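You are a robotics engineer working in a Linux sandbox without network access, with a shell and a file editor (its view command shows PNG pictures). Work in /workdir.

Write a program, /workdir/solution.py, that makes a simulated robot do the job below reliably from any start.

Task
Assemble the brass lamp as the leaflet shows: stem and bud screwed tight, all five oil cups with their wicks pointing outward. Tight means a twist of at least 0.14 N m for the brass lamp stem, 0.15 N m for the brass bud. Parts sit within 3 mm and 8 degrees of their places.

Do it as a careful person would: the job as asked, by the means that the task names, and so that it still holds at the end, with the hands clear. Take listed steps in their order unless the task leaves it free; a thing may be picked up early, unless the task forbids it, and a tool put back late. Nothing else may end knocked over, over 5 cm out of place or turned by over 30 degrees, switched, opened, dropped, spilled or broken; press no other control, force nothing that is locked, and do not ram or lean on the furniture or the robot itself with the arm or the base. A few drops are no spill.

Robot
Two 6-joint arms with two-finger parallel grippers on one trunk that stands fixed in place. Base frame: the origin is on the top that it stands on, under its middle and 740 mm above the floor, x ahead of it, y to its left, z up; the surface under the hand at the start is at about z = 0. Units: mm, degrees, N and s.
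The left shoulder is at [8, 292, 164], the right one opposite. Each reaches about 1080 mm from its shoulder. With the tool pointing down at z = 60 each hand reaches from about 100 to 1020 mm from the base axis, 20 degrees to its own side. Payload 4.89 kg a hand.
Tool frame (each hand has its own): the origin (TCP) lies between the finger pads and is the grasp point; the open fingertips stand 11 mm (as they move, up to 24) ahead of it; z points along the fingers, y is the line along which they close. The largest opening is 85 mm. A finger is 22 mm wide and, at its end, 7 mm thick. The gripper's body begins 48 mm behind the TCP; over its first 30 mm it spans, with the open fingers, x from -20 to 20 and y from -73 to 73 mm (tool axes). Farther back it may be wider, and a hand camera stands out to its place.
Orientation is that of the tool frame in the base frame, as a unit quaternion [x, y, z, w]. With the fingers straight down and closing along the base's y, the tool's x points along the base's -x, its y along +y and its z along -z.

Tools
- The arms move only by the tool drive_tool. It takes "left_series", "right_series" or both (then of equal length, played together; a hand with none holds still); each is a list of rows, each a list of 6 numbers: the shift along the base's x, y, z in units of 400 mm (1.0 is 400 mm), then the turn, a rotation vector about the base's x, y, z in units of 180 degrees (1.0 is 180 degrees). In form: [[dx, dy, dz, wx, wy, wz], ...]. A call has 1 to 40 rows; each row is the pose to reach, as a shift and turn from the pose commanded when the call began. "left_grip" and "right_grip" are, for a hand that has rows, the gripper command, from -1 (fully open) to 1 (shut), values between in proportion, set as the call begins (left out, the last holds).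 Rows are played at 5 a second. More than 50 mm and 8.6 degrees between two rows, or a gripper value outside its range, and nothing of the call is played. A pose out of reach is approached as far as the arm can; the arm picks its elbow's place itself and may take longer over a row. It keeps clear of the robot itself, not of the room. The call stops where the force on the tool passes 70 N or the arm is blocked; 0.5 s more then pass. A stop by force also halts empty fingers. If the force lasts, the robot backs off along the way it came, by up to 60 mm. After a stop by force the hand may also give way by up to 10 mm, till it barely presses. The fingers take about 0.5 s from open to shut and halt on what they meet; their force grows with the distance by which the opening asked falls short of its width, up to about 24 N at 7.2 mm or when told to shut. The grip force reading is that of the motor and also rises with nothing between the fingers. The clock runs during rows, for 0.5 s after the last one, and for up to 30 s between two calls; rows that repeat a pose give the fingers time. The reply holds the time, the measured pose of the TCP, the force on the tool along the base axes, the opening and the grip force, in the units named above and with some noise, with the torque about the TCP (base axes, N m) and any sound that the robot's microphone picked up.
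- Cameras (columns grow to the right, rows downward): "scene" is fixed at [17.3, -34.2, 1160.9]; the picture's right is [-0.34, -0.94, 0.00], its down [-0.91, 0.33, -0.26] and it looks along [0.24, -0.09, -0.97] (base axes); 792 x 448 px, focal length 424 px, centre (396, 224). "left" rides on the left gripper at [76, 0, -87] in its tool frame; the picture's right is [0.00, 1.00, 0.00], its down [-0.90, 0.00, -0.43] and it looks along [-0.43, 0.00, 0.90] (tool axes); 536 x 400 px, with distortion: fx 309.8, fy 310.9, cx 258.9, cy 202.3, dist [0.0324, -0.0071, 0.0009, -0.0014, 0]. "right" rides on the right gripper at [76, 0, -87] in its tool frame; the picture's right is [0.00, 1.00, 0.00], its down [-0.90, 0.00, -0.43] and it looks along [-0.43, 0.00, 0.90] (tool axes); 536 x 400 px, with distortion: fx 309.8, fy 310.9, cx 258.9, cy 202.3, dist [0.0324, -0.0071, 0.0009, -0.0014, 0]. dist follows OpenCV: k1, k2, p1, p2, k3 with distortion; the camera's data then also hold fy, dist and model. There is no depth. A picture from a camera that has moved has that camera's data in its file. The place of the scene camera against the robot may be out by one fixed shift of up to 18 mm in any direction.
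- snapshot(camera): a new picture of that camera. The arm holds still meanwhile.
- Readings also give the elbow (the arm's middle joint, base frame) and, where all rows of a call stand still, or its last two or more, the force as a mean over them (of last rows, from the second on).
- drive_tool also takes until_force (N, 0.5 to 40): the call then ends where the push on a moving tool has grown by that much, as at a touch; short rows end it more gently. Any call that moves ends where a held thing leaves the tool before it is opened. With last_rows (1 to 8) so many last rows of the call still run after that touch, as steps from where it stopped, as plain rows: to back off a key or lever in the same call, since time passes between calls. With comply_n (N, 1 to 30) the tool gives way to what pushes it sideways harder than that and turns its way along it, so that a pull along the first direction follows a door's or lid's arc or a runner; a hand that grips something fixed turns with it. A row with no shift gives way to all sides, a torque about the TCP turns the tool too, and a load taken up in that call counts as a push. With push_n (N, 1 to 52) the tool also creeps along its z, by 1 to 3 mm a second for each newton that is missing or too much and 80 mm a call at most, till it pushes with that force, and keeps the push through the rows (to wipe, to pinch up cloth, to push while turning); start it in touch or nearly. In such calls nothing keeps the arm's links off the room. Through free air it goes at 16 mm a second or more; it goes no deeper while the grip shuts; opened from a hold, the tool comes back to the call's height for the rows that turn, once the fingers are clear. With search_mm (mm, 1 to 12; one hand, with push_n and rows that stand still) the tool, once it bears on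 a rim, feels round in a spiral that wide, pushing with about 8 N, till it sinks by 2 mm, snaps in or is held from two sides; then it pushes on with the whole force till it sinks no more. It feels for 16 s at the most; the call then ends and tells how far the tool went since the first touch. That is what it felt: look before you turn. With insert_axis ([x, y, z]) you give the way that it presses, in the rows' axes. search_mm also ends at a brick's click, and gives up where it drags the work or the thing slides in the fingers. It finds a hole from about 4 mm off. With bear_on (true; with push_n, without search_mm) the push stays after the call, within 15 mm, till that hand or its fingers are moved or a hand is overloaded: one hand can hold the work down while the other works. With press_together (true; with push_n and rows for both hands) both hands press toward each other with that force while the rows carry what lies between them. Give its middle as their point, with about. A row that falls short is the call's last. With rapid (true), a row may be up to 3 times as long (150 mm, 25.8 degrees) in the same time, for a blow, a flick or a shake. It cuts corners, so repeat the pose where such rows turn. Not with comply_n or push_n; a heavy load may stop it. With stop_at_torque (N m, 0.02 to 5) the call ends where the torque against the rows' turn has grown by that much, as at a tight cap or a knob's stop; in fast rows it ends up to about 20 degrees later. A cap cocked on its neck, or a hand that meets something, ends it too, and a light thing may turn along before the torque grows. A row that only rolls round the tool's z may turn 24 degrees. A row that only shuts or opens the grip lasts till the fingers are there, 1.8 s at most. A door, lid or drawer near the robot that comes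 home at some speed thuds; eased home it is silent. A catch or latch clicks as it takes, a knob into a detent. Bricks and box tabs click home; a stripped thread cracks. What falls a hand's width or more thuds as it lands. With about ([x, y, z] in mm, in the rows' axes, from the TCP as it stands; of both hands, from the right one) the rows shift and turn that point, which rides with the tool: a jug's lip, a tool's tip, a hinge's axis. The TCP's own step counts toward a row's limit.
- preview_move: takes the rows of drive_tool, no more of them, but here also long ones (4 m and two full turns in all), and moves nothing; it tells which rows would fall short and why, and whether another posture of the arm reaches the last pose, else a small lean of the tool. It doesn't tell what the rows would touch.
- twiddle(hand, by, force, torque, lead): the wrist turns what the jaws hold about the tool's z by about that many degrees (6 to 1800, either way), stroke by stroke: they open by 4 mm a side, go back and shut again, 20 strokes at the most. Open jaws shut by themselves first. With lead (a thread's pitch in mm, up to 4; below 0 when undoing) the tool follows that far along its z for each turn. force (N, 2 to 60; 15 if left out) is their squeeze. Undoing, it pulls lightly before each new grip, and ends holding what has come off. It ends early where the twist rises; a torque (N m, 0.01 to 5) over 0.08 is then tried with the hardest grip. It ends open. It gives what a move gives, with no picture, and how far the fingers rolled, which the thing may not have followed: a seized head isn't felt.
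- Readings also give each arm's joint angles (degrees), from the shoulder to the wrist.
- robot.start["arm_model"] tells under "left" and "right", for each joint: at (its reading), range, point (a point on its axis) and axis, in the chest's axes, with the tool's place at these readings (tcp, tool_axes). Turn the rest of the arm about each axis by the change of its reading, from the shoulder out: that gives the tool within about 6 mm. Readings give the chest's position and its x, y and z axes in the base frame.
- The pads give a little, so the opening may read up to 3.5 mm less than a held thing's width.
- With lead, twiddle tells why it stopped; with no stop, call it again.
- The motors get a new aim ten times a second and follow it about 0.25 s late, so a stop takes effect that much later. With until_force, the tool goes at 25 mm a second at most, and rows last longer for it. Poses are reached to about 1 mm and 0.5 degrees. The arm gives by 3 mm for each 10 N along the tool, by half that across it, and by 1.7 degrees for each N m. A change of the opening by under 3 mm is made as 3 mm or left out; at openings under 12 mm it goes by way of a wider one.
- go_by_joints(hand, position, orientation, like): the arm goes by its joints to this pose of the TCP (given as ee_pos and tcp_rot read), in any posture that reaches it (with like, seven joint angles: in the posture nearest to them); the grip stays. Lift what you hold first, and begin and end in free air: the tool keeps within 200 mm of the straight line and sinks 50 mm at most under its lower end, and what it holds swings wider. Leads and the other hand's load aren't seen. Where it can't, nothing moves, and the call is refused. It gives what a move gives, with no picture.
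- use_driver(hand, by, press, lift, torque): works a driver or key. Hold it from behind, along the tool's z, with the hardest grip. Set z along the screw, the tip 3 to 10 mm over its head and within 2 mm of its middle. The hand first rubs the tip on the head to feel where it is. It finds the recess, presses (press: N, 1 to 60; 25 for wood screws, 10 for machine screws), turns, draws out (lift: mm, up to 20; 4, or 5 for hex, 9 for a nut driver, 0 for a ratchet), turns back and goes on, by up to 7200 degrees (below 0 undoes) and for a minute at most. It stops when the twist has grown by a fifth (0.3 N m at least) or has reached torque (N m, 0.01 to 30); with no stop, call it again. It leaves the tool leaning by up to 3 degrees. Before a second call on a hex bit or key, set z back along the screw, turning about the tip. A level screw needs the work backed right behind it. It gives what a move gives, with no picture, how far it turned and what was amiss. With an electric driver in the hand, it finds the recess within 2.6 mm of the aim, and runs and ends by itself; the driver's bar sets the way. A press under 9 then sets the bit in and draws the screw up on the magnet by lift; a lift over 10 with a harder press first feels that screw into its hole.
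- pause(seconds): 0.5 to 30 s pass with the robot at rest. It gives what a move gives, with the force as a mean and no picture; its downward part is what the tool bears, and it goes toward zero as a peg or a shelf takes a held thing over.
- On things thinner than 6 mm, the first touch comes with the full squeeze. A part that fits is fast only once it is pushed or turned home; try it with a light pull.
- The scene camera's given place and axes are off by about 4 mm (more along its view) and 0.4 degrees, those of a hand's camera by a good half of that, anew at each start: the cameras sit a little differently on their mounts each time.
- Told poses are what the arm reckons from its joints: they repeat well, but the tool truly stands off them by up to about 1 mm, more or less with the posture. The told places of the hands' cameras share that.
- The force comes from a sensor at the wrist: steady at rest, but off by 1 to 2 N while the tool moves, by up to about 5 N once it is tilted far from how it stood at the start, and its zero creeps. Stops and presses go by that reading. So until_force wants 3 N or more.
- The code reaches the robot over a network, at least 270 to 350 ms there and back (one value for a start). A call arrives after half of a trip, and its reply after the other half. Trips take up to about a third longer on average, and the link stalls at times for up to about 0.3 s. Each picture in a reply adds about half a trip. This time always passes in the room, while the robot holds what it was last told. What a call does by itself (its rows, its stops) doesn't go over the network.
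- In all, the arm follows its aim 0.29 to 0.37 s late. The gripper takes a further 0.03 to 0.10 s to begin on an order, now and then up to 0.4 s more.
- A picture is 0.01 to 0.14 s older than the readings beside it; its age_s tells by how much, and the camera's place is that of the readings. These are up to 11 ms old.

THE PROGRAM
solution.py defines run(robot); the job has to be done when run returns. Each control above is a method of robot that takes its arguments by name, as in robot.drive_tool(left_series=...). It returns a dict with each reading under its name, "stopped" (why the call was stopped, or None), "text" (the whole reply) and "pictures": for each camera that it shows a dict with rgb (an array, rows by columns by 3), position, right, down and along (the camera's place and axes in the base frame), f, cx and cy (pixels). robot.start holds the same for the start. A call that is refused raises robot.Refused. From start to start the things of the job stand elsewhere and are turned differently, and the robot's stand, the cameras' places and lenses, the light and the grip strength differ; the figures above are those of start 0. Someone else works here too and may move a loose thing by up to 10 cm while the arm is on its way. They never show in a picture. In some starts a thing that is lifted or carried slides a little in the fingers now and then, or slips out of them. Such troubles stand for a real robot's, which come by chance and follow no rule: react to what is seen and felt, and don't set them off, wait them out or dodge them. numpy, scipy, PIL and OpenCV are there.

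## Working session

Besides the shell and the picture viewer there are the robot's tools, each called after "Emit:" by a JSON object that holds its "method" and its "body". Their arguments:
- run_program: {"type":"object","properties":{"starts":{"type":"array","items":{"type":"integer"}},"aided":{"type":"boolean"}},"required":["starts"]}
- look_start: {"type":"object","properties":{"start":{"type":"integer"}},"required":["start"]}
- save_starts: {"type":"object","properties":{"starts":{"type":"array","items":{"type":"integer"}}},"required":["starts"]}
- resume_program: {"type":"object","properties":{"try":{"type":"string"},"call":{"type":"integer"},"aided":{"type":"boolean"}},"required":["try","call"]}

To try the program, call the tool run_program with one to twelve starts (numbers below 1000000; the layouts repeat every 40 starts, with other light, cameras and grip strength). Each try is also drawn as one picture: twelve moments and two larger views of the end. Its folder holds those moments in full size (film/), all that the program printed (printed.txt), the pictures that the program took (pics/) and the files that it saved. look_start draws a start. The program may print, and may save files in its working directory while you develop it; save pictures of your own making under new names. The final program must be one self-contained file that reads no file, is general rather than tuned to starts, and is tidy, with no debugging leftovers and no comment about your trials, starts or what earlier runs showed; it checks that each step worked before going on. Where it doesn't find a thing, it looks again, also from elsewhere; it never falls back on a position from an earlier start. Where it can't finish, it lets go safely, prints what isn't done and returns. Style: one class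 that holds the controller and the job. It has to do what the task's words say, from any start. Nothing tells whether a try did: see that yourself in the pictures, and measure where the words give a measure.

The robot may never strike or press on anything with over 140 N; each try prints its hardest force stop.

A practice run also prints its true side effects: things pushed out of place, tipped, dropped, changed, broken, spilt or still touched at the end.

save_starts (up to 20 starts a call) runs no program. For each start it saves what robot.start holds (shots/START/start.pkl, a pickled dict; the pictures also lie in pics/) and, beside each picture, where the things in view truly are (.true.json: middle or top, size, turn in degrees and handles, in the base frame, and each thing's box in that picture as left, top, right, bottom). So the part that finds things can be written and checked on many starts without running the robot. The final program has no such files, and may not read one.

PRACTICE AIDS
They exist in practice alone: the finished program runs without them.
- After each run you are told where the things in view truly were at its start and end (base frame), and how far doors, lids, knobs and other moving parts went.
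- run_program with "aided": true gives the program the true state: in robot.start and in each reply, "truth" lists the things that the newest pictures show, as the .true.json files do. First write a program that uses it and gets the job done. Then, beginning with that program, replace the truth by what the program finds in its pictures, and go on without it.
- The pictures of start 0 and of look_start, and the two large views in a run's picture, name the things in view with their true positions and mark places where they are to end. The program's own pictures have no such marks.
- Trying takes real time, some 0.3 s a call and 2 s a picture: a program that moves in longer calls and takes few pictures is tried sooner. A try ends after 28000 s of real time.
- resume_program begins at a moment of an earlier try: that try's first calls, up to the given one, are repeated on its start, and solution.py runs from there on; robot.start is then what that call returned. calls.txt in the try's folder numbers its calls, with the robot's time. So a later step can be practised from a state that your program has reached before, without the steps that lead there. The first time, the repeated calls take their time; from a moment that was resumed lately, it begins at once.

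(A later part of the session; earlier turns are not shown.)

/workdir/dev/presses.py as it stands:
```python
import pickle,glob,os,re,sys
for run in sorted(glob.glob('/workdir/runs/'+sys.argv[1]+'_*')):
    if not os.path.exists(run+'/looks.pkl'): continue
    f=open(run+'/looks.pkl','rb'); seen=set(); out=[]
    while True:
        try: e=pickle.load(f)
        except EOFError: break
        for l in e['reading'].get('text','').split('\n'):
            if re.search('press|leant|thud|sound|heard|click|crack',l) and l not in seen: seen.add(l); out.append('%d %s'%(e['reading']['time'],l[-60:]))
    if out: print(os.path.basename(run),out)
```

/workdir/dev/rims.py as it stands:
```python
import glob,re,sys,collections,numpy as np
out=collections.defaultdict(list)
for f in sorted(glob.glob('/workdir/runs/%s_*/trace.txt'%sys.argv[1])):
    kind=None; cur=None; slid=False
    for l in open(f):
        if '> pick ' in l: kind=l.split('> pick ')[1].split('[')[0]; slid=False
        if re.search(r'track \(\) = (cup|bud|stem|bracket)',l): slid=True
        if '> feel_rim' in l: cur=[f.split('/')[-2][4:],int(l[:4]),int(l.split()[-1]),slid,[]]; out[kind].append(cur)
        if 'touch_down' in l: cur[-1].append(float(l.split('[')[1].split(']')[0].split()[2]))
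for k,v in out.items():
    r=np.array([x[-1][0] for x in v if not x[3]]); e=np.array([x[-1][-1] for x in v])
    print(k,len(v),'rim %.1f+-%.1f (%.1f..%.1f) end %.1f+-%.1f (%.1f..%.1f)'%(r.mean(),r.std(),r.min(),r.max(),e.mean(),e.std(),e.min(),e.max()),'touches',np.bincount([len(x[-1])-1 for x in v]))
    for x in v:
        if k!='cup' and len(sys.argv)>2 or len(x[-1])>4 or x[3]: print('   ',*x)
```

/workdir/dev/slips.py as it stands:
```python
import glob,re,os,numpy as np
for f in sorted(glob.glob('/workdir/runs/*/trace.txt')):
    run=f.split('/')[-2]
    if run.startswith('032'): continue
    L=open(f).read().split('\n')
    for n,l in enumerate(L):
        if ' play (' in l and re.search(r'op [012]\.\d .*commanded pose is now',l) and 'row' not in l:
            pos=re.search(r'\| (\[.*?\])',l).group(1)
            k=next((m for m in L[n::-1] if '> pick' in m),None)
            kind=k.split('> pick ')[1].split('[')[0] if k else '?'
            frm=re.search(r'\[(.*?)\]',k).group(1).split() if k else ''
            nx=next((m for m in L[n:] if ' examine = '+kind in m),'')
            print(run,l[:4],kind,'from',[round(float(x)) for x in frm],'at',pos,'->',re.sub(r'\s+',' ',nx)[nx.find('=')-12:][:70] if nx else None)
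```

Emit:
{"method": "run_program", "body": {"starts": [110,113,117,118,119,120,121], "aided": true}}

```text
start 110: the program ran to its end; ended at 1674 s after 509 calls; force stops 0; side effects: none; picture: runs/036_start110/film.png
truly, at the start (base frame, mm): brass lamp foot middle [307.0, 76.0, 24.0], turned -120.0 degrees; five-armed brass bracket middle [339.0, 398.0, 33.0], turned -82.0 degrees; brass oil cup middle [169.0, -118.0, 12.0], turned 19.0 degrees; brass oil cup middle [389.0, -62.0, 11.0], turned 102.0 degrees; brass oil cup middle [328.0, -185.0, 24.0], turned -89.0 degrees; brass oil cup middle [148.0, -14.0, 15.0], turned -145.0 degrees; brass oil cup middle [171.0, -205.0, 15.0], turned 92.0 degrees; brass lamp stem middle [225.0, 312.0, 80.0], turned -82.0 degrees; brass bud middle [210.0, 421.0, 42.0], turned -82.0 degrees; brass lamp leaflet middle [600.0, 51.0, 133.0], turned -92.0 degrees; oil cup board middle [333.0, -205.0, 10.0], turned -89.0 degrees; stem board middle [300.0, 393.0, 16.0], turned -82.0 degrees
truly, at the end (base frame, mm): brass lamp foot middle [306.0, 78.0, 24.0], turned -122.0 degrees; five-armed brass bracket middle [305.0, 83.0, 134.0], turned -162.0 degrees; brass oil cup middle [365.0, 35.0, 145.0], turned 54.0 degrees; brass oil cup middle [365.0, 120.0, 145.0], turned 126.0 degrees; brass oil cup middle [283.0, 9.0, 145.0], turned -19.0 degrees; brass oil cup middle [234.0, 78.0, 145.0], turned -90.0 degrees; brass oil cup middle [284.0, 147.0, 145.0], turned -162.0 degrees; brass lamp stem middle [306.0, 78.0, 96.0], turned 17.0 degrees; brass bud middle [306.0, 78.0, 169.0], turned 68.0 degrees
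The lamp is assembled.
cpu 153 s, 540 MB, 151 looks

start 113: the program ran to its end; ended at 1881 s after 536 calls; force stops 0; side effects: none; picture: runs/036_start113/film.png
truly, at the start (base frame, mm): brass lamp foot middle [324.0, -19.0, 24.0], turned -101.0 degrees; five-armed brass bracket middle [349.0, 233.0, 33.0], turned -101.0 degrees; brass oil cup middle [423.0, -159.0, 15.0], turned -124.0 degrees; brass oil cup middle [325.0, -295.0, 24.0], turned -90.0 degrees; brass oil cup middle [493.0, -291.0, 14.0], turned -136.0 degrees; brass oil cup middle [303.0, -147.0, 15.0], turned 86.0 degrees; brass lamp stem middle [214.0, 188.0, 80.0], turned -101.0 degrees; brass bud middle [235.0, 296.0, 42.0], turned -101.0 degrees; brass lamp leaflet middle [610.0, -19.0, 133.0], turned -91.0 degrees; stem board middle [310.0, 240.0, 16.0], turned -101.0 degrees; oil cup board middle [330.0, -315.0, 10.0], turned -90.0 degrees
truly, at the end (base frame, mm): brass lamp foot middle [324.0, -19.0, 24.0], turned -104.0 degrees; five-armed brass bracket middle [323.0, -13.0, 134.0], turned -170.0 degrees; brass oil cup middle [252.0, -9.0, 145.0], turned -98.0 degrees; brass oil cup middle [312.0, 53.0, 145.0], turned -172.0 degrees; brass oil cup middle [292.0, -83.0, 145.0], turned -27.0 degrees; brass oil cup middle [388.0, 15.0, 145.0], turned 117.0 degrees; brass oil cup middle [375.0, -70.0, 145.0], turned 46.0 degrees; brass lamp stem middle [324.0, -19.0, 96.0], turned -110.0 degrees; brass bud middle [324.0, -19.0, 169.0], turned -154.0 degrees
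The lamp is assembled.
cpu 210 s, 558 MB, 159 looks

start 117: the program ran to its end; ended at 1572 s after 478 calls; force stops 0; side effects: samai cup was dropped, not set down; samai bud was dropped, not set down; picture: runs/036_start117/film.png
truly, at the start (base frame, mm): brass lamp foot middle [321.0, 59.0, 24.0], turned -94.0 degrees; five-armed brass bracket middle [345.0, 395.0, 33.0], turned -78.0 degrees; brass oil cup middle [407.0, -75.0, 9.0], turned 101.0 degrees; brass oil cup middle [54.0, -267.0, 15.0], turned -68.0 degrees; brass oil cup middle [325.0, -195.0, 24.0], turned -90.0 degrees; brass oil cup middle [491.0, -252.0, 15.0], turned -60.0 degrees; brass lamp stem middle [238.0, 301.0, 80.0], turned -78.0 degrees; brass bud middle [215.0, 409.0, 42.0], turned -78.0 degrees; brass lamp leaflet middle [599.0, 81.0, 133.0], turned -87.0 degrees; stem board middle [307.0, 387.0, 16.0], turned -78.0 degrees; oil cup board middle [330.0, -215.0, 10.0], turned -90.0 degrees
truly, at the end (base frame, mm): brass lamp foot middle [319.0, 61.0, 24.0], turned -106.0 degrees; five-armed brass bracket middle [316.0, 67.0, 134.0], turned -162.0 degrees; brass oil cup middle [377.0, 20.0, 145.0], turned 58.0 degrees; brass oil cup middle [376.0, 105.0, 145.0], turned 126.0 degrees; brass oil cup middle [246.0, 61.0, 145.0], turned -90.0 degrees; brass oil cup middle [296.0, 130.0, 145.0], turned -162.0 degrees; brass oil cup middle [295.0, -7.0, 145.0], turned -19.0 degrees; brass lamp stem middle [319.0, 61.0, 96.0], turned -78.0 degrees; brass bud middle [319.0, 61.0, 169.0], turned -159.0 degrees
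The lamp is assembled.
cpu 136 s, 542 MB, 137 looks

start 118: the program ran to its end; ended at 1017 s after 310 calls; force stops 0; side effects: samai bud on the floor; picture: runs/036_start118/film.png
truly, at the start (base frame, mm): brass lamp foot middle [287.0, 22.0, 24.0], turned -83.0 degrees; five-armed brass bracket middle [354.0, 330.0, 33.0], turned -86.0 degrees; brass oil cup middle [105.0, -41.0, 15.0], turned -45.0 degrees; brass oil cup middle [162.0, -290.0, 14.0], turned 52.0 degrees; brass oil cup middle [324.0, -238.0, 24.0], turned -93.0 degrees; brass oil cup middle [361.0, -116.0, 15.0], turned -20.0 degrees; brass oil cup middle [440.0, -79.0, 15.0], turned 158.0 degrees; brass lamp stem middle [235.0, 252.0, 80.0], turned -86.0 degrees; brass bud middle [228.0, 362.0, 42.0], turned -86.0 degrees; brass lamp leaflet middle [607.0, 4.0, 133.0], turned -88.0 degrees; oil cup board middle [328.0, -259.0, 10.0], turned -93.0 degrees; stem board middle [315.0, 327.0, 16.0], turned -86.0 degrees
truly, at the end (base frame, mm): brass lamp foot middle [286.0, 23.0, 24.0], turned -97.0 degrees; five-armed brass bracket middle [291.0, 27.0, 134.0], turned 126.0 degrees; brass oil cup middle [105.0, -41.0, 15.0], turned -45.0 degrees; brass oil cup middle [162.0, -290.0, 14.0], turned 52.0 degrees; brass oil cup middle [324.0, -238.0, 24.0], turned -93.0 degrees; brass oil cup middle [361.0, -116.0, 15.0], turned -20.0 degrees; brass oil cup middle [440.0, -79.0, 15.0], turned 158.0 degrees; brass lamp stem middle [286.0, 23.0, 96.0], turned -129.0 degrees
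Not done; still to go on the lamp: bud, cup, cup, cup, cup, cup
cpu 73 s, 305 MB, 97 looks

start 119: the program ran to its end; ended at 1531 s after 486 calls; force stops 0; side effects: none; picture: runs/036_start119/film.png
truly, at the start (base frame, mm): brass lamp foot middle [308.0, -70.0, 24.0], turned -99.0 degrees; five-armed brass bracket middle [345.0, 195.0, 33.0], turned -82.0 degrees; brass oil cup middle [115.0, -200.0, 15.0], turned -134.0 degrees; brass oil cup middle [488.0, -457.0, 9.0], turned 0.0 degrees; brass oil cup middle [326.0, -345.0, 24.0], turned -90.0 degrees; brass oil cup middle [460.0, -173.0, 15.0], turned -151.0 degrees; brass oil cup middle [490.0, -367.0, 9.0], turned 27.0 degrees; brass lamp stem middle [232.0, 108.0, 80.0], turned -82.0 degrees; brass bud middle [217.0, 217.0, 42.0], turned -82.0 degrees; oil cup board middle [330.0, -365.0, 10.0], turned -90.0 degrees; brass lamp leaflet middle [613.0, -56.0, 133.0], turned -89.0 degrees; stem board middle [307.0, 189.0, 16.0], turned -82.0 degrees
truly, at the end (base frame, mm): brass lamp foot middle [306.0, -72.0, 24.0], turned -109.0 degrees; five-armed brass bracket middle [434.0, -14.0, 13.0], turned 68.0 degrees; brass oil cup middle [115.0, -200.0, 15.0], turned -134.0 degrees; brass oil cup middle [488.0, -457.0, 9.0], turned 0.0 degrees; brass oil cup middle [326.0, -345.0, 24.0], turned -90.0 degrees; brass oil cup middle [460.0, -173.0, 15.0], turned -151.0 degrees; brass oil cup middle [490.0, -367.0, 9.0], turned 27.0 degrees; brass lamp stem middle [306.0, -72.0, 96.0], turned 155.0 degrees; brass bud middle [217.0, 218.0, 42.0], turned -82.0 degrees
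Not done; still to go on the lamp: bracket, bud, cup, cup, cup, cup, cup
cpu 209 s, 322 MB, 157 looks

start 120: the program ran to its end; ended at 1723 s after 515 calls; force stops 0; side effects: none; picture: runs/036_start120/film.png
truly, at the start (base frame, mm): brass lamp foot middle [279.0, 54.0, 24.0], turned -79.0 degrees; five-armed brass bracket middle [335.0, 306.0, 33.0], turned -91.0 degrees; brass oil cup middle [530.0, -295.0, 15.0], turned 151.0 degrees; brass oil cup middle [113.0, -126.0, 15.0], turned 118.0 degrees; brass oil cup middle [325.0, -245.0, 24.0], turned -90.0 degrees; brass oil cup middle [374.0, -83.0, 15.0], turned 168.0 degrees; brass oil cup middle [44.0, -282.0, 15.0], turned 40.0 degrees; brass lamp stem middle [210.0, 239.0, 80.0], turned -91.0 degrees; brass bud middle [212.0, 349.0, 42.0], turned -91.0 degrees; brass lamp leaflet middle [595.0, 1.0, 133.0], turned -93.0 degrees; oil cup board middle [330.0, -265.0, 10.0], turned -90.0 degrees
truly, at the end (base frame, mm): brass lamp foot middle [278.0, 54.0, 24.0], turned -79.0 degrees; five-armed brass bracket middle [276.0, 60.0, 134.0], turned -163.0 degrees; brass oil cup middle [257.0, 124.0, 145.0], turned -163.0 degrees; brass oil cup middle [335.0, 10.0, 145.0], turned 52.0 degrees; brass oil cup middle [205.0, 57.0, 145.0], turned -91.0 degrees; brass oil cup middle [337.0, 95.0, 145.0], turned 124.0 degrees; brass oil cup middle [254.0, -14.0, 145.0], turned -21.0 degrees; brass lamp stem middle [278.0, 54.0, 96.0], turned -14.0 degrees; brass bud middle [278.0, 54.0, 169.0], turned 3.0 degrees
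The lamp is assembled.
cpu 129 s, 544 MB, 148 looks

start 121: the program ran to its end; ended at 3281 s after 924 calls; force stops 0; side effects: samai cup was dropped, not set down; samai cup was dropped, not set down; samai bud was dropped, not set down; picture: runs/036_start121/film.png
truly, at the start (base frame, mm): brass lamp foot middle [291.0, 109.0, 24.0], turned -103.0 degrees; five-armed brass bracket middle [348.0, 385.0, 33.0], turned -99.0 degrees; brass oil cup middle [227.0, -79.0, 10.0], turned 66.0 degrees; brass oil cup middle [445.0, 32.0, 15.0], turned -126.0 degrees; brass oil cup middle [326.0, -195.0, 24.0], turned -90.0 degrees; brass oil cup middle [551.0, -212.0, 15.0], turned 169.0 degrees; brass oil cup middle [168.0, -206.0, 15.0], turned -11.0 degrees; brass lamp stem middle [214.0, 335.0, 80.0], turned -99.0 degrees; brass bud middle [232.0, 444.0, 42.0], turned -99.0 degrees; brass lamp leaflet middle [603.0, 84.0, 133.0], turned -93.0 degrees; oil cup board middle [330.0, -215.0, 10.0], turned -90.0 degrees; stem board middle [309.0, 391.0, 16.0], turned -99.0 degrees
truly, at the end (base frame, mm): brass lamp foot middle [290.0, 108.0, 24.0], turned -106.0 degrees; five-armed brass bracket middle [284.0, 108.0, 134.0], turned -91.0 degrees; brass oil cup middle [266.0, 40.0, 145.0], turned -19.0 degrees; brass oil cup middle [350.0, 149.0, 145.0], turned 125.0 degrees; brass oil cup middle [270.0, 178.0, 145.0], turned -163.0 degrees; brass oil cup middle [217.0, 110.0, 145.0], turned -92.0 degrees; brass oil cup middle [347.0, 64.0, 145.0], turned 53.0 degrees; brass lamp stem middle [290.0, 108.0, 96.0], turned -88.0 degrees; brass bud middle [290.0, 108.0, 169.0], turned 112.0 degrees
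The lamp is assembled.
cpu 810 s, 557 MB, 281 looks
```

```bash
cd /workdir; grep -h SABOT runs/036_start11[89]/trace.txt | cut -c1-100; python3 dev/brief.py 036_start118 540 700 | cut -c1-140 | head -20; echo; python3 dev/brief.py 036_start119 400 800 | cut -c1-140 | grep -v "plan: None" | head -30
```

```text
 150   33    SABOTAGE drop stem = False at [273.1 181.4  54.3]
 456   42    SABOTAGE drop bracket = False at [370.3 279.2  82.8]
 669   53    SABOTAGE drop bud = False at [290.7  96.8 181.7]
 152   33    SABOTAGE drop stem = False at [269.  40.  55.]
 492   47    SABOTAGE drop bracket = False at [321.  -38.9 183.8]
541 touch_down: [-1.6 -1.4 0.2]  touch 157.9
541 insert = True
545 choose_seat: None
554 examine = bracket[287.7 23.4 120.7] L0.1 Y36.0 <err [1.9 0.1 -0.3] 0>
554 misfit: socket 0 aside 0.8 above -0.5 turned 0.2
574 examine = bud[228.6 361.1 20.8] L0.0 Y-1.6 <err [0.6 -0.9 0.8]>
574 plan: plan(right sw0 cost 10 pitch -15 w26 op44 lamp_seats)
593 play (right, [11]) = False | [236.2, 347.8, 114.8] F [-0.3, -1.0, -0.3] op 0.0 e tool; the commanded pose is now the measured 
593 pick = False
607 examine = None
607 > look_about [234.6 350.6 45.5]
633 look_about = None
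649 examine = bud[238.9 339.5 32.5] L88.1 Y19.7 <truth [246.0, 319.0, 33.0] tilt 88>
649 plan: plan(left sw0 cost 26 pitch -45 w26 op44 lamp_seats)
669 SABOTAGE drop bud = False at [290.7 96.8 181.7]
673 choose_seat: None
684 examine = None
684 > look_about [296.2 88.3 38.8]

432 twiddle 523.0
445 twiddle 0.0
449 screw = True
458 examine = stem[306.2 -72.7 36.3] L0.1 Y-17.7 <err [0.2 -0.7 0.3]>
458 misfit: socket 0 aside 0.1 above 0.4 turned 0.1
469 examine = bracket[351.7 194.8 20.1] L0.1 Y43.9 <err [0.4 -1.1 0.1] -0>
469 plan: plan(right sw0 cost 2 pitch 0 w30 op48 lamp_seats)
492 SABOTAGE drop bracket = False at [321. -38.9 183.8]
495 choose_seat: None
504 examine = None
504 > look_about [321.3 -38.3 168.8]
518 look_about = None
531 examine = bracket[340.2 53.5 32.3] L170.8 Y-70.0 <truth [334.0, 59.0, 20.0] tilt 171>
531 > push bracket[340.2 53.5 32.3] L170.8 Y-70.0 <truth [334.0, 59.0, 20.0] tilt 171>
531 plan: push(right sw0 cost 34 move [28.6 -16.5 0. ])
550 > look_about [368. 39. 19.4]  touch 49.4
568 look_about = None
568 push = True
580 examine = bracket[349.5 48.8 32.3] L170.7 Y2.7 <truth [343.0, 55.0, 20.0] tilt 171>
580 > push bracket[349.5 48.8 32.3] L170.7 Y2.7 <truth [343.0, 55.0, 20.0] tilt 171>
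580 plan: push(left sw0 cost 39 move [28.6 -16.5 0. ])
580 plan: push(right sw0 cost 27 move [38. 0. 0.])
601 > look_about [386.7 50.7 19.4]
619 look_about = None
619 push = True
633 examine = bracket[381.3 46.9 32.3] L170.6 Y4.1 <truth [375.0, 53.0, 20.0] tilt 171>
633 > push bracket[381.3 46.9 32.3] L170.6 Y4.1 <truth [375.0, 53.0, 20.0] tilt 171>
633 plan: push(right sw0 cost 39 move [28.6 -16.5 0. ])
633 plan: push(right sw0 cost 31 move [46. 0. 0.])
633 plan: push(right sw0 cost 27 move [44.4 11.9 0. ])
```

```bash
cd /workdir && python3 dev/brief.py 036_start121 450 3300 | cut -c1-130 | grep -v -E "plan: (None|push)|touch_down|feel_rim|look_about|choose_seat: None|misfit|twiddle" | head -90
```

```text
453 screw = True
461 examine = stem[290.6 106.6 36.1] L0.1 Y3.8 <err [0.6 -1.4 0.1]>
473 examine = bracket[354.5 382.7 19.7] L0.1 Y26.9 <err [0.2 -1.3 -0.3] -0>
473 plan: plan(left sw0 cost 0 pitch 0 w30 op48 lamp_seats)
488 play (left, [7]) = False | [355.1, 382.8, 74.7] F [0.1, -0.3, -0.5] op 0.0 e tool; the commanded pose is now the measured one
488 pick = False
497 examine = bracket[355.1 381.7 20. ] L0.0 Y28.3 <err [-0.2 -1.4 -0. ] 0>
497 plan: plan(left sw0 cost 0 pitch 0 w30 op48 lamp_seats)
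522 SABOTAGE drop bracket = False at [290.8 105.9 204.8]
534 examine = None
751 examine = bracket[290.6 106.4 120.9] L0.0 Y34.5 <err [0.2 -1.4 -0.1] -1>
762 examine = bud[232.4 442.4 19.6] L0.0 Y-3.4 <err [0.4 -0.6 -0.4]>
762 plan: plan(left sw0 cost 11 pitch -15 w26 op44 lamp_seats)
784 SABOTAGE drop bud = False at [326.5 224.6 155.2]
805 examine = None
875 examine = bud[201. 154.2 11.6] L87.7 Y-58.6 <truth [222.0, 158.0, 13.0] tilt 88>
875 > push bud[201. 154.2 11.6] L87.7 Y-58.6 <truth [222.0, 158.0, 13.0] tilt 88>
955 push = True
965 examine = bud[183.9 134.4 11.1] L88.0 Y67.3 <truth [205.0, 138.0, 12.0] tilt 88>
965 plan: plan(left sw1 cost 186 pitch 135 w26 op44 table_seats)
965 > push bud[183.9 134.4 11.1] L88.0 Y67.3 <truth [205.0, 138.0, 12.0] tilt 88>
1035 push = True
1049 examine = bud[180. 114.5 11.6] L87.7 Y-73.8 <truth [202.0, 116.0, 12.0] tilt 88>
1049 plan: plan(left sw0 cost 147 pitch 120 w26 op44 table_seats)
1119 examine = bud[158.4 9.4 24.8] L121.2 Y165.8 <truth [141.0, 19.0, 13.0] tilt 121>  touch 29.2
1119 plan: plan(right sw0 cost 135 pitch 135 w26 op44 table_seats)
1146 play (right, [10]) = False | [156.3, 17.8, 68.5] F [0.5, 0.6, -1.4] op 0.0 e tool; the commanded pose is now the measured one
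1146 pick = False
1158 examine = bud[167.6 5.3 12.3] L88.2 Y59.6 <truth [148.0, 15.0, 13.0] tilt 88>
1158 plan: plan(right sw0 cost 91 pitch -75 w26 op44 lamp_seats)
1207 insert = True
1220 examine = bud[290.1 108.1 152.2] L0.0 Y-105.3 <err [0.1 0.1 0.2]>
1220 plan: plan(right sw0 cost 2 pitch 0 w26 op44 )
1361 screw = True
1369 examine = bud[289.9 108. 147. ] L0.0 Y12.6 <err [-0.1 -0. 0. ]>
1381 examine = cup[448. 29. 0.3] L0.0 Y143.7 <err [-0.6 -0.4 0.3] -0>
1381 plan: plan(right sw0 cost 3 pitch 0 w42 op58 lamp_seats)
1435 insert = True
1447 examine = cup[346. 146.7 130. ] L0.0 Y34.9 <err [-0.3 0.3 0. ] -0>
1460 examine = cup[213.2 -80.9 2.5] L47.9 Y-44.0 <truth [227.0, -79.0, 10.0] tilt 47>
1460 plan: plan(right sw0 cost 35 pitch 45 w42 op58 table_seats)
1526 examine = cup[409.9 0.6 -0. ] L0.0 Y-135.4 <err [-0.3 0.4 -0. ] -0>  touch 38.2
1526 plan: plan(right sw0 cost 0 pitch 0 w42 op58 lamp_seats)
1575 insert = True
1587 examine = cup[266.7 44.1 129.8] L0.0 Y-109.1 <err [0.3 -0.1 -0.2] -0>
1599 examine = cup[329.8 -195.1 9.1] L0.0 Y-179.9 <err [0.3 -0.1 0.1] 0>
1599 plan: plan(right sw0 cost 5 pitch 0 w42 op58 lamp_seats)
1619 SABOTAGE drop cup = False at [341.9 -161.8 71.5]
1632 examine = cup[341.5 -162.5 22. ] L46.7 Y-161.0 <truth [329.0, -169.0, 29.0] tilt 47>
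1632 plan: plan(right sw0 cost 10 pitch 30 w42 op58 lamp_seats)
1654 SABOTAGE drop cup = False at [315. -62.8 165.4]
1666 examine = None
1694 examine = cup[168.8 -201.9 -0. ] L0.0 Y-100.8 <err [-0.1 -0.4 -0. ] 0>
1694 plan: plan(right sw0 cost 25 pitch 30 w51 op66 lamp_seats)
1751 insert = True
1765 examine = cup[344. 66.4 130.1] L0.0 Y-38.0 <err [-0.5 -0.4 0.1] 0>
1777 examine = cup[205.3 -65. 28.6] L179.1 Y23.9 <truth [209.0, -63.0, 15.0] tilt 180>
1777 plan: plan(right sw0 cost 160 pitch 165 w42 op58 table_seats)
1822 play (right, [27]) = False | [169.6, -0.6, 65.2] F [3.3, 0.6, -1.4] op 0.0 e tool; the commanded pose is now the measured one
1838 examine = None
1869 examine = None
1894 examine = cup[24. 60.8 28.5] L178.7 Y-46.0 <truth [27.0, 60.0, 15.0] tilt 180>
1894 > push cup[24. 60.8 28.5] L178.7 Y-46.0 <truth [27.0, 60.0, 15.0] tilt 180>
1988 push = True
2000 examine = cup[653.9 -267.9 28.7] L179.2 Y7.3 <truth [658.0, -266.0, 15.0] tilt 180>
2000 plan: plan(right sw0 cost 140 pitch 150 w42 op58 table_seats)
2024 play (right, [10]) = False | [633.4, -269.6, 53.2] F [-1.0, -1.4, -1.0] op 0.0 e tool; the commanded pose is now the measured
2024 pick = False
2032 examine = cup[650.4 -267.9 29. ] L179.0 Y-1.3 <truth [656.0, -268.0, 15.0] tilt 180>
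2032 plan: plan(right sw0 cost 134 pitch 150 w42 op58 table_seats)
2108 examine = cup[173.5 -1.3 1.6] L47.5 Y160.9 <truth [166.0, 10.0, 9.0] tilt 47>  touch 37.9
2108 plan: plan(left sw0 cost 61 pitch 30 w42 op58 lamp_seats)
2161 insert = True
2173 examine = cup[222.9 108.2 129.7] L0.0 Y178.6 <err [0.4 -1.7 -0.3] -0>
2195 examine = cup[53.1 41.4 29.7] L178.0 Y-78.6 <truth [54.0, 38.0, 15.0] tilt 180>
2195 > push cup[53.1 41.4 29.7] L178.0 Y-78.6 <truth [54.0, 38.0, 15.0] tilt 180>
2271 push = True
2286 examine = cup[62.7 22.6 29.5] L178.4 Y-91.6 <truth [62.0, 19.0, 15.0] tilt 180>
2286 > push cup[62.7 22.6 29.5] L178.4 Y-91.6 <truth [62.0, 19.0, 15.0] tilt 180>
2354 push = True
2370 examine = cup[67.6 2.7 30.5] L178.5 Y-107.2 <truth [66.0, 0.0, 15.0] tilt 180>
2370 > push cup[67.6 2.7 30.5] L178.5 Y-107.2 <truth [66.0, 0.0, 15.0] tilt 180>
2438 push = True
2448 examine = cup[76.1 -34.8 28.8] L177.5 Y-108.0 <truth [76.0, -40.0, 15.0] tilt 180>
2448 > push cup[76.1 -34.8 28.8] L177.5 Y-108.0 <truth [76.0, -40.0, 15.0] tilt 180>
2516 push = True
2533 examine = cup[91.8 -6.4 29.2] L175.8 Y-106.7 <truth [91.0, -11.0, 15.0] tilt 180>
2533 > push cup[91.8 -6.4 29.2] L175.8 Y-106.7 <truth [91.0, -11.0, 15.0] tilt 180>
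2600 push = True
2612 examine = cup[96.3 26.7 27.4] L179.3 Y-100.2 <truth [96.0, 24.0, 15.0] tilt 180>
```

```bash
cd /workdir && grep -h "travel" runs/036_*/trace.txt | cut -c1-190 | head -20; python3 dev/rims.py 036 | grep -v "^  "; python3 dev/slips.py | grep ^036 | cut -c1-150;  python3 dev/tight.py 036; python3 dev/presses.py 036; awk '$1>=530 && $1<=755' runs/036_start121/trace.txt | grep -E "examine|look_about|recognise|take_stock|survey" | cut -c1-150 | head -40
```

```text
1233  116    travel (right, pose[361.6  37.7 243.2] tilt 14, None) = False | [280.0, -90.8, 87.2] F [-0.5, 0.9, 0.3] op 0.0 e tool; the commanded pose is now the measured one
1465  140    travel (left, pose[170.5 -51.2  78.5] tilt 45, None) = False | [170.8, -51.0, 173.5] F [1.8, -2.1, -0.8] op 41.6 
1472  140    travel (left, pose[170.5 -51.2  78.5] tilt 45, None) = False | [170.7, -50.9, 171.9] F [1.5, -1.6, -0.8] op 41.6 
1516  149    travel (left, pose[170.2  61.7 104.2] tilt 14, 85.0) = False | [169.3, 8.7, 76.9] F [-1.3, 0.4, -0.6] op 58.0 
1516  152    travel (left, pose[171.4  77.8 102.4] tilt 2, 85.0) = False | [169.3, 8.7, 76.9] F [-1.3, 0.4, -0.6] op 58.0 
1516  162    travel (left, pose[153.7  53.6 102.4] tilt 2, 85.0) = False | [169.3, 8.7, 76.9] F [-1.3, 0.4, -0.6] op 58.0 
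1516  167    travel (left, pose[186.8  61.7 102.4] tilt 2, 85.0) = False | [169.3, 8.7, 76.9] F [-1.3, 0.4, -0.6] op 58.0 
1516  175    travel (left, pose[170.7  61.  104.2] tilt 14, 85.0) = False | [169.3, 8.7, 76.9] F [-1.3, 0.4, -0.6] op 58.0 
 210   39    travel (left, pose[321.6  68.2 140.5] tilt 45, None) = False | [338.6, 207.7, 87.2] F [0.9, -0.3, 0.2] op 0.0 e tool; the commanded pose is now the measured one
 166   33    travel (left, pose[287.1  22.1 142.8] tilt 0, None) = False | [287.2, 22.0, 214.4] F [-0.3, -0.3, -3.3] op 7.3 
 175   33    travel (left, pose[287.   21.3 142.8] tilt 0, None) = False | [286.9, 21.6, 214.1] F [0.1, -0.1, -3.4] op 7.3 
 186   33    travel (left, pose[409.4  89.5 122.8] tilt 0, None) = False | [409.6, 89.6, 178.3] F [0.3, -0.2, -4.1] op 7.3 
 195   33    travel (left, pose[169.4 119.5 122.8] tilt 0, None) = False | [336.8, 87.0, 187.6] F [0.0, 0.0, -3.7] op 7.3 
 204   33    travel (left, pose[409.9 119.2 122.8] tilt 0, None) = False | [410.6, 118.5, 178.1] F [-0.3, -0.3, -3.7] op 7.3 
 165   33    travel (left, pose[306.9 -71.2 143.3] tilt 0, None) = False | [307.1, -70.9, 214.5] F [-0.8, 0.2, -3.5] op 7.1 
 174   33    travel (left, pose[307.7 -71.1 143.3] tilt 0, None) = False | [307.8, -71.1, 214.4] F [-0.2, 0.2, -3.5] op 7.1 
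 186   33    travel (left, pose[170.7 -30.4 123.3] tilt 0, None) = False | [171.1, -30.5, 178.0] F [-0.5, 0.7, -4.1] op 7.1 
 195   33    travel (left, pose[170.2 -90.7 123.3] tilt 0, None) = False | [170.3, -90.8, 178.7] F [-0.3, 0.2, -4.3] op 7.1 
 204   33    travel (left, pose[169.3 -29.6 123.3] tilt 0, None) = False | [169.2, -30.0, 178.5] F [0.2, 0.2, -3.5] op 7.1 
 172   33    travel (left, pose[292.5 103.4 143. ] tilt 15, None) = False | [293.0, 104.3, 214.7] F [-0.1, -0.3, -4.5] op 7.1 
stem 7 rim 11.1+-0.8 (9.8..11.9) end 5.1+-0.2 (4.6..5.4) touches [0 1 1 1 0 1 0 0 1 0 0 1 0 1]
bracket 4 rim 35.3+-0.6 (34.4..35.9) end 0.2+-0.2 (-0.0..0.5) touches [0 1 0 0 2 0 1]
bud 5 rim 10.5+-0.0 (10.5..10.5) end 4.9+-0.1 (4.7..5.1) touches [0 5]
cup 28 rim 11.1+-0.4 (10.2..12.1) end 0.1+-0.2 (-0.3..0.5) touches [ 0 18  5  3  1  0  0  0  1]
036_start110 1233 cup from [166, -206, 0] at [280.0, -90.8, 87.2] ->  examine = cup[ 272.2 -100.2 22.1] lean 47.0 yaw -33.6 <truth [285.0, 
036_start117  210 stem from [261, 292, 35] at [338.6, 207.7, 87.2] -> examine = stem[269.5 239.2 14. ] lean 89.9 yaw 69.7 <truth [327.0, 218
036_start118  593 bud from [229, 361, 21] at [236.2, 347.8, 114.8] -> examine = bud[238.9 339.5 32.5] lean 88.1 yaw 19.7 <truth [246.0, 319.
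036_start120 1202 cup from [330, -245, 9] at [330.2, -245.1, 110.0] -> examine = cup[ 528.5 -299.4 0.2] lean 0.0 yaw 61.3 <err [ 0.7 -0.5 0.2
036_start121  488 bracket from [354, 383, 20] at [355.1, 382.8, 74.7] -> examine = bracket[355.1 381.7 20. ] lean 0.0 yaw 28.3 <err [-0.2 -1.4 
036_start121 1146 bud from [158, 9, 25] at [156.3, 17.8, 68.5] ->  examine = bud[167.6 5.3 12.3] lean 88.2 yaw 59.6 <truth [148.0, 15.0,
036_start121 1822 cup from [205, -65, 29] at [169.6, -0.6, 65.2] ->  examine = cup[24. 60.8 28.5] lean 178.7 yaw -46.0 <truth [27.0, 60.0,
036_start121 2024 cup from [654, -268, 29] at [633.4, -269.6, 53.2] ->  examine = cup[ 650.4 -267.9 29. ] lean 179.0 yaw -1.3 <truth [656.0, 
036_start110 n4 t934 0,0,0 | end (0, 0, 0)
036_start113 n3 t986 -2,-,- | n4 t996 -2,0,0 | end (-2, 0, 0)
036_start117 n4 t815 0,0,0 | end (0, 0, 0)
036_start118  | end (0, None, None)
036_start119  | end (0, None, None)
036_start120 n4 t1031 0,0,0 | end (0, 0, 0)
036_start121 n4 t1374 0,0,0 | end (0, 0, 1)
036_start118 ['676 heard: thud, thud']
036_start121 ['2424 heard: thud']
 534   47    recognise () = bracket[297.6 113.7 176.7] lean 171.9 yaw -107.6 q 0.03 e -117 <err [ 7.2  5.8 55.7] 1>
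 534   47   examine = None
 534   47   > look_about [290.9 106.1 171. ]
 549   49    > take_stock [3]
 549   51     recognise () = bracket[326.  156.7 188.4] lean 100.3 yaw -57.9 q 0.02 e -107 <err [35.6 48.8 67.4] -21>
 549   52     recognise () = bracket[308.7 107.  170.2] lean 91.6 yaw 43.3 q 0.02 e -91 <err [18.3 -0.9 49.2] 8>
 549   53     recognise () = bracket[265.7  86.3 143.8] lean 55.4 yaw 80.2 q 0.02 e -101 <err [-24.7 -21.5  22.8] -27>
 549   55     recognise () = bracket[280.7 131.  170. ] lean 121.3 yaw 11.0 q 0.02 e -92 <err [-9.7 23.2 49. ] -24>
 549   55    take_stock = None
 549   55   look_about = None
 549   55   > look_about [270.2 172.7 137. ]
 568   56    > take_stock [3]
 568   57     recognise () = bracket[333.6 -75.7  44.3] lean 139.2 yaw -49.6 q 0.02 e -90 <err [  43.2 -183.6  -76.7] -13>
 568   60     recognise () = bracket[255.6 150.7 173.7] lean 128.0 yaw -49.3 q 0.02 e -97 <err [-34.8  42.8  52.7] -12>
 568   61     recognise () = bracket[311.3  92.3 122.5] lean 173.1 yaw -29.9 q 0.02 e -98 <err [ 20.9 -15.6   1.5] 7>
 568   63     recognise () = bracket[310.6 125.6 142.8] lean 19.3 yaw 13.0 q 0.02 e -123 <err [20.2 17.7 21.8] -22>
 568   63    take_stock = None
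 568   63   look_about = None
 568   63   > look_about [347.3 143.6 131. ]
 589   64    > take_stock [3]
 589   67     recognise () = bracket[267.8  77.2 119.8] lean 177.6 yaw -0.3 q 0.02 e -86 <err [-22.6 -30.7  -1.2] -35>
 589   68     recognise () = bracket[279.2 138.1 157. ] lean 146.7 yaw -0.0 q 0.04 e -90 <err [-11.2  30.2  36. ] -35>
 589   69     recognise () = bracket[362.3 135.  174.4] lean 122.4 yaw 18.3 q 0.02 e -107 <err [71.9 27.2 53.4] -17>
 589   70     recognise () = bracket[253.4 129.2 163.2] lean 150.4 yaw 4.6 q 0.02 e -96 <err [-37.   21.3  42.2] -30>
 589   71    take_stock = None
 589   71   look_about = None
 589   71   > look_about [223.4 109.  133.1]
 616   72    > take_stock [3]
 616   74     recognise () = bracket[312.8  93.9 117. ] lean 177.6 yaw -30.6 q 0.03 e -87 <err [ 22.4 -14.   -4. ] 6>
 616   76     recognise () = bracket[301.1 155.1 183.2] lean 132.5 yaw -2.6 q 0.02 e -106 <err [10.7 47.2 62.2] 34>
 616   76    take_stock = None
 616   76   look_about = None
 616   76   > look_about [343.3  64.3 132.5]
 634   77    > take_stock [3]
 634   80     recognise () = bracket[334.5  98.4 175.2] lean 137.6 yaw 20.7 q 0.02 e -98 <err [44.1 -9.5 54.2] -14>
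 634   82     recognise () = bracket[276.4  66.7 119.8] lean 0.5 yaw -1.5 q 0.05 e -100 <err [-14.  -41.2  -1.2] 35>
 634   83     recognise () = bracket[310.1 115.8 139.4] lean 164.8 yaw 50.2 q 0.03 e -100 <err [19.7  7.9 18.4] 15>
 634   84     recognise () = bracket[290.8 140.4 123. ] lean 177.4 yaw -70.3 q 0.03 e -97 <err [ 0.4 32.5  2. ] -33>
 634   85    take_stock = None
 634   85   look_about = None
```

```bash
cd /workdir && wc -l src/*.py && ls runs | tail -20
```

```text
  207 src/a_geometry.py
  139 src/b_shapes.py
  416 src/c_vision.py
  316 src/d_motion.py
  569 src/e_job.py
 1647 total
034_start107
034_start108
034_start109
034_start111
034_start112
034_start77
035_start110
035_start113
035_start114
035_start115
035_start117
035_start96
035_start99
036_start110
036_start113
036_start117
036_start118
036_start119
036_start120
036_start121
```

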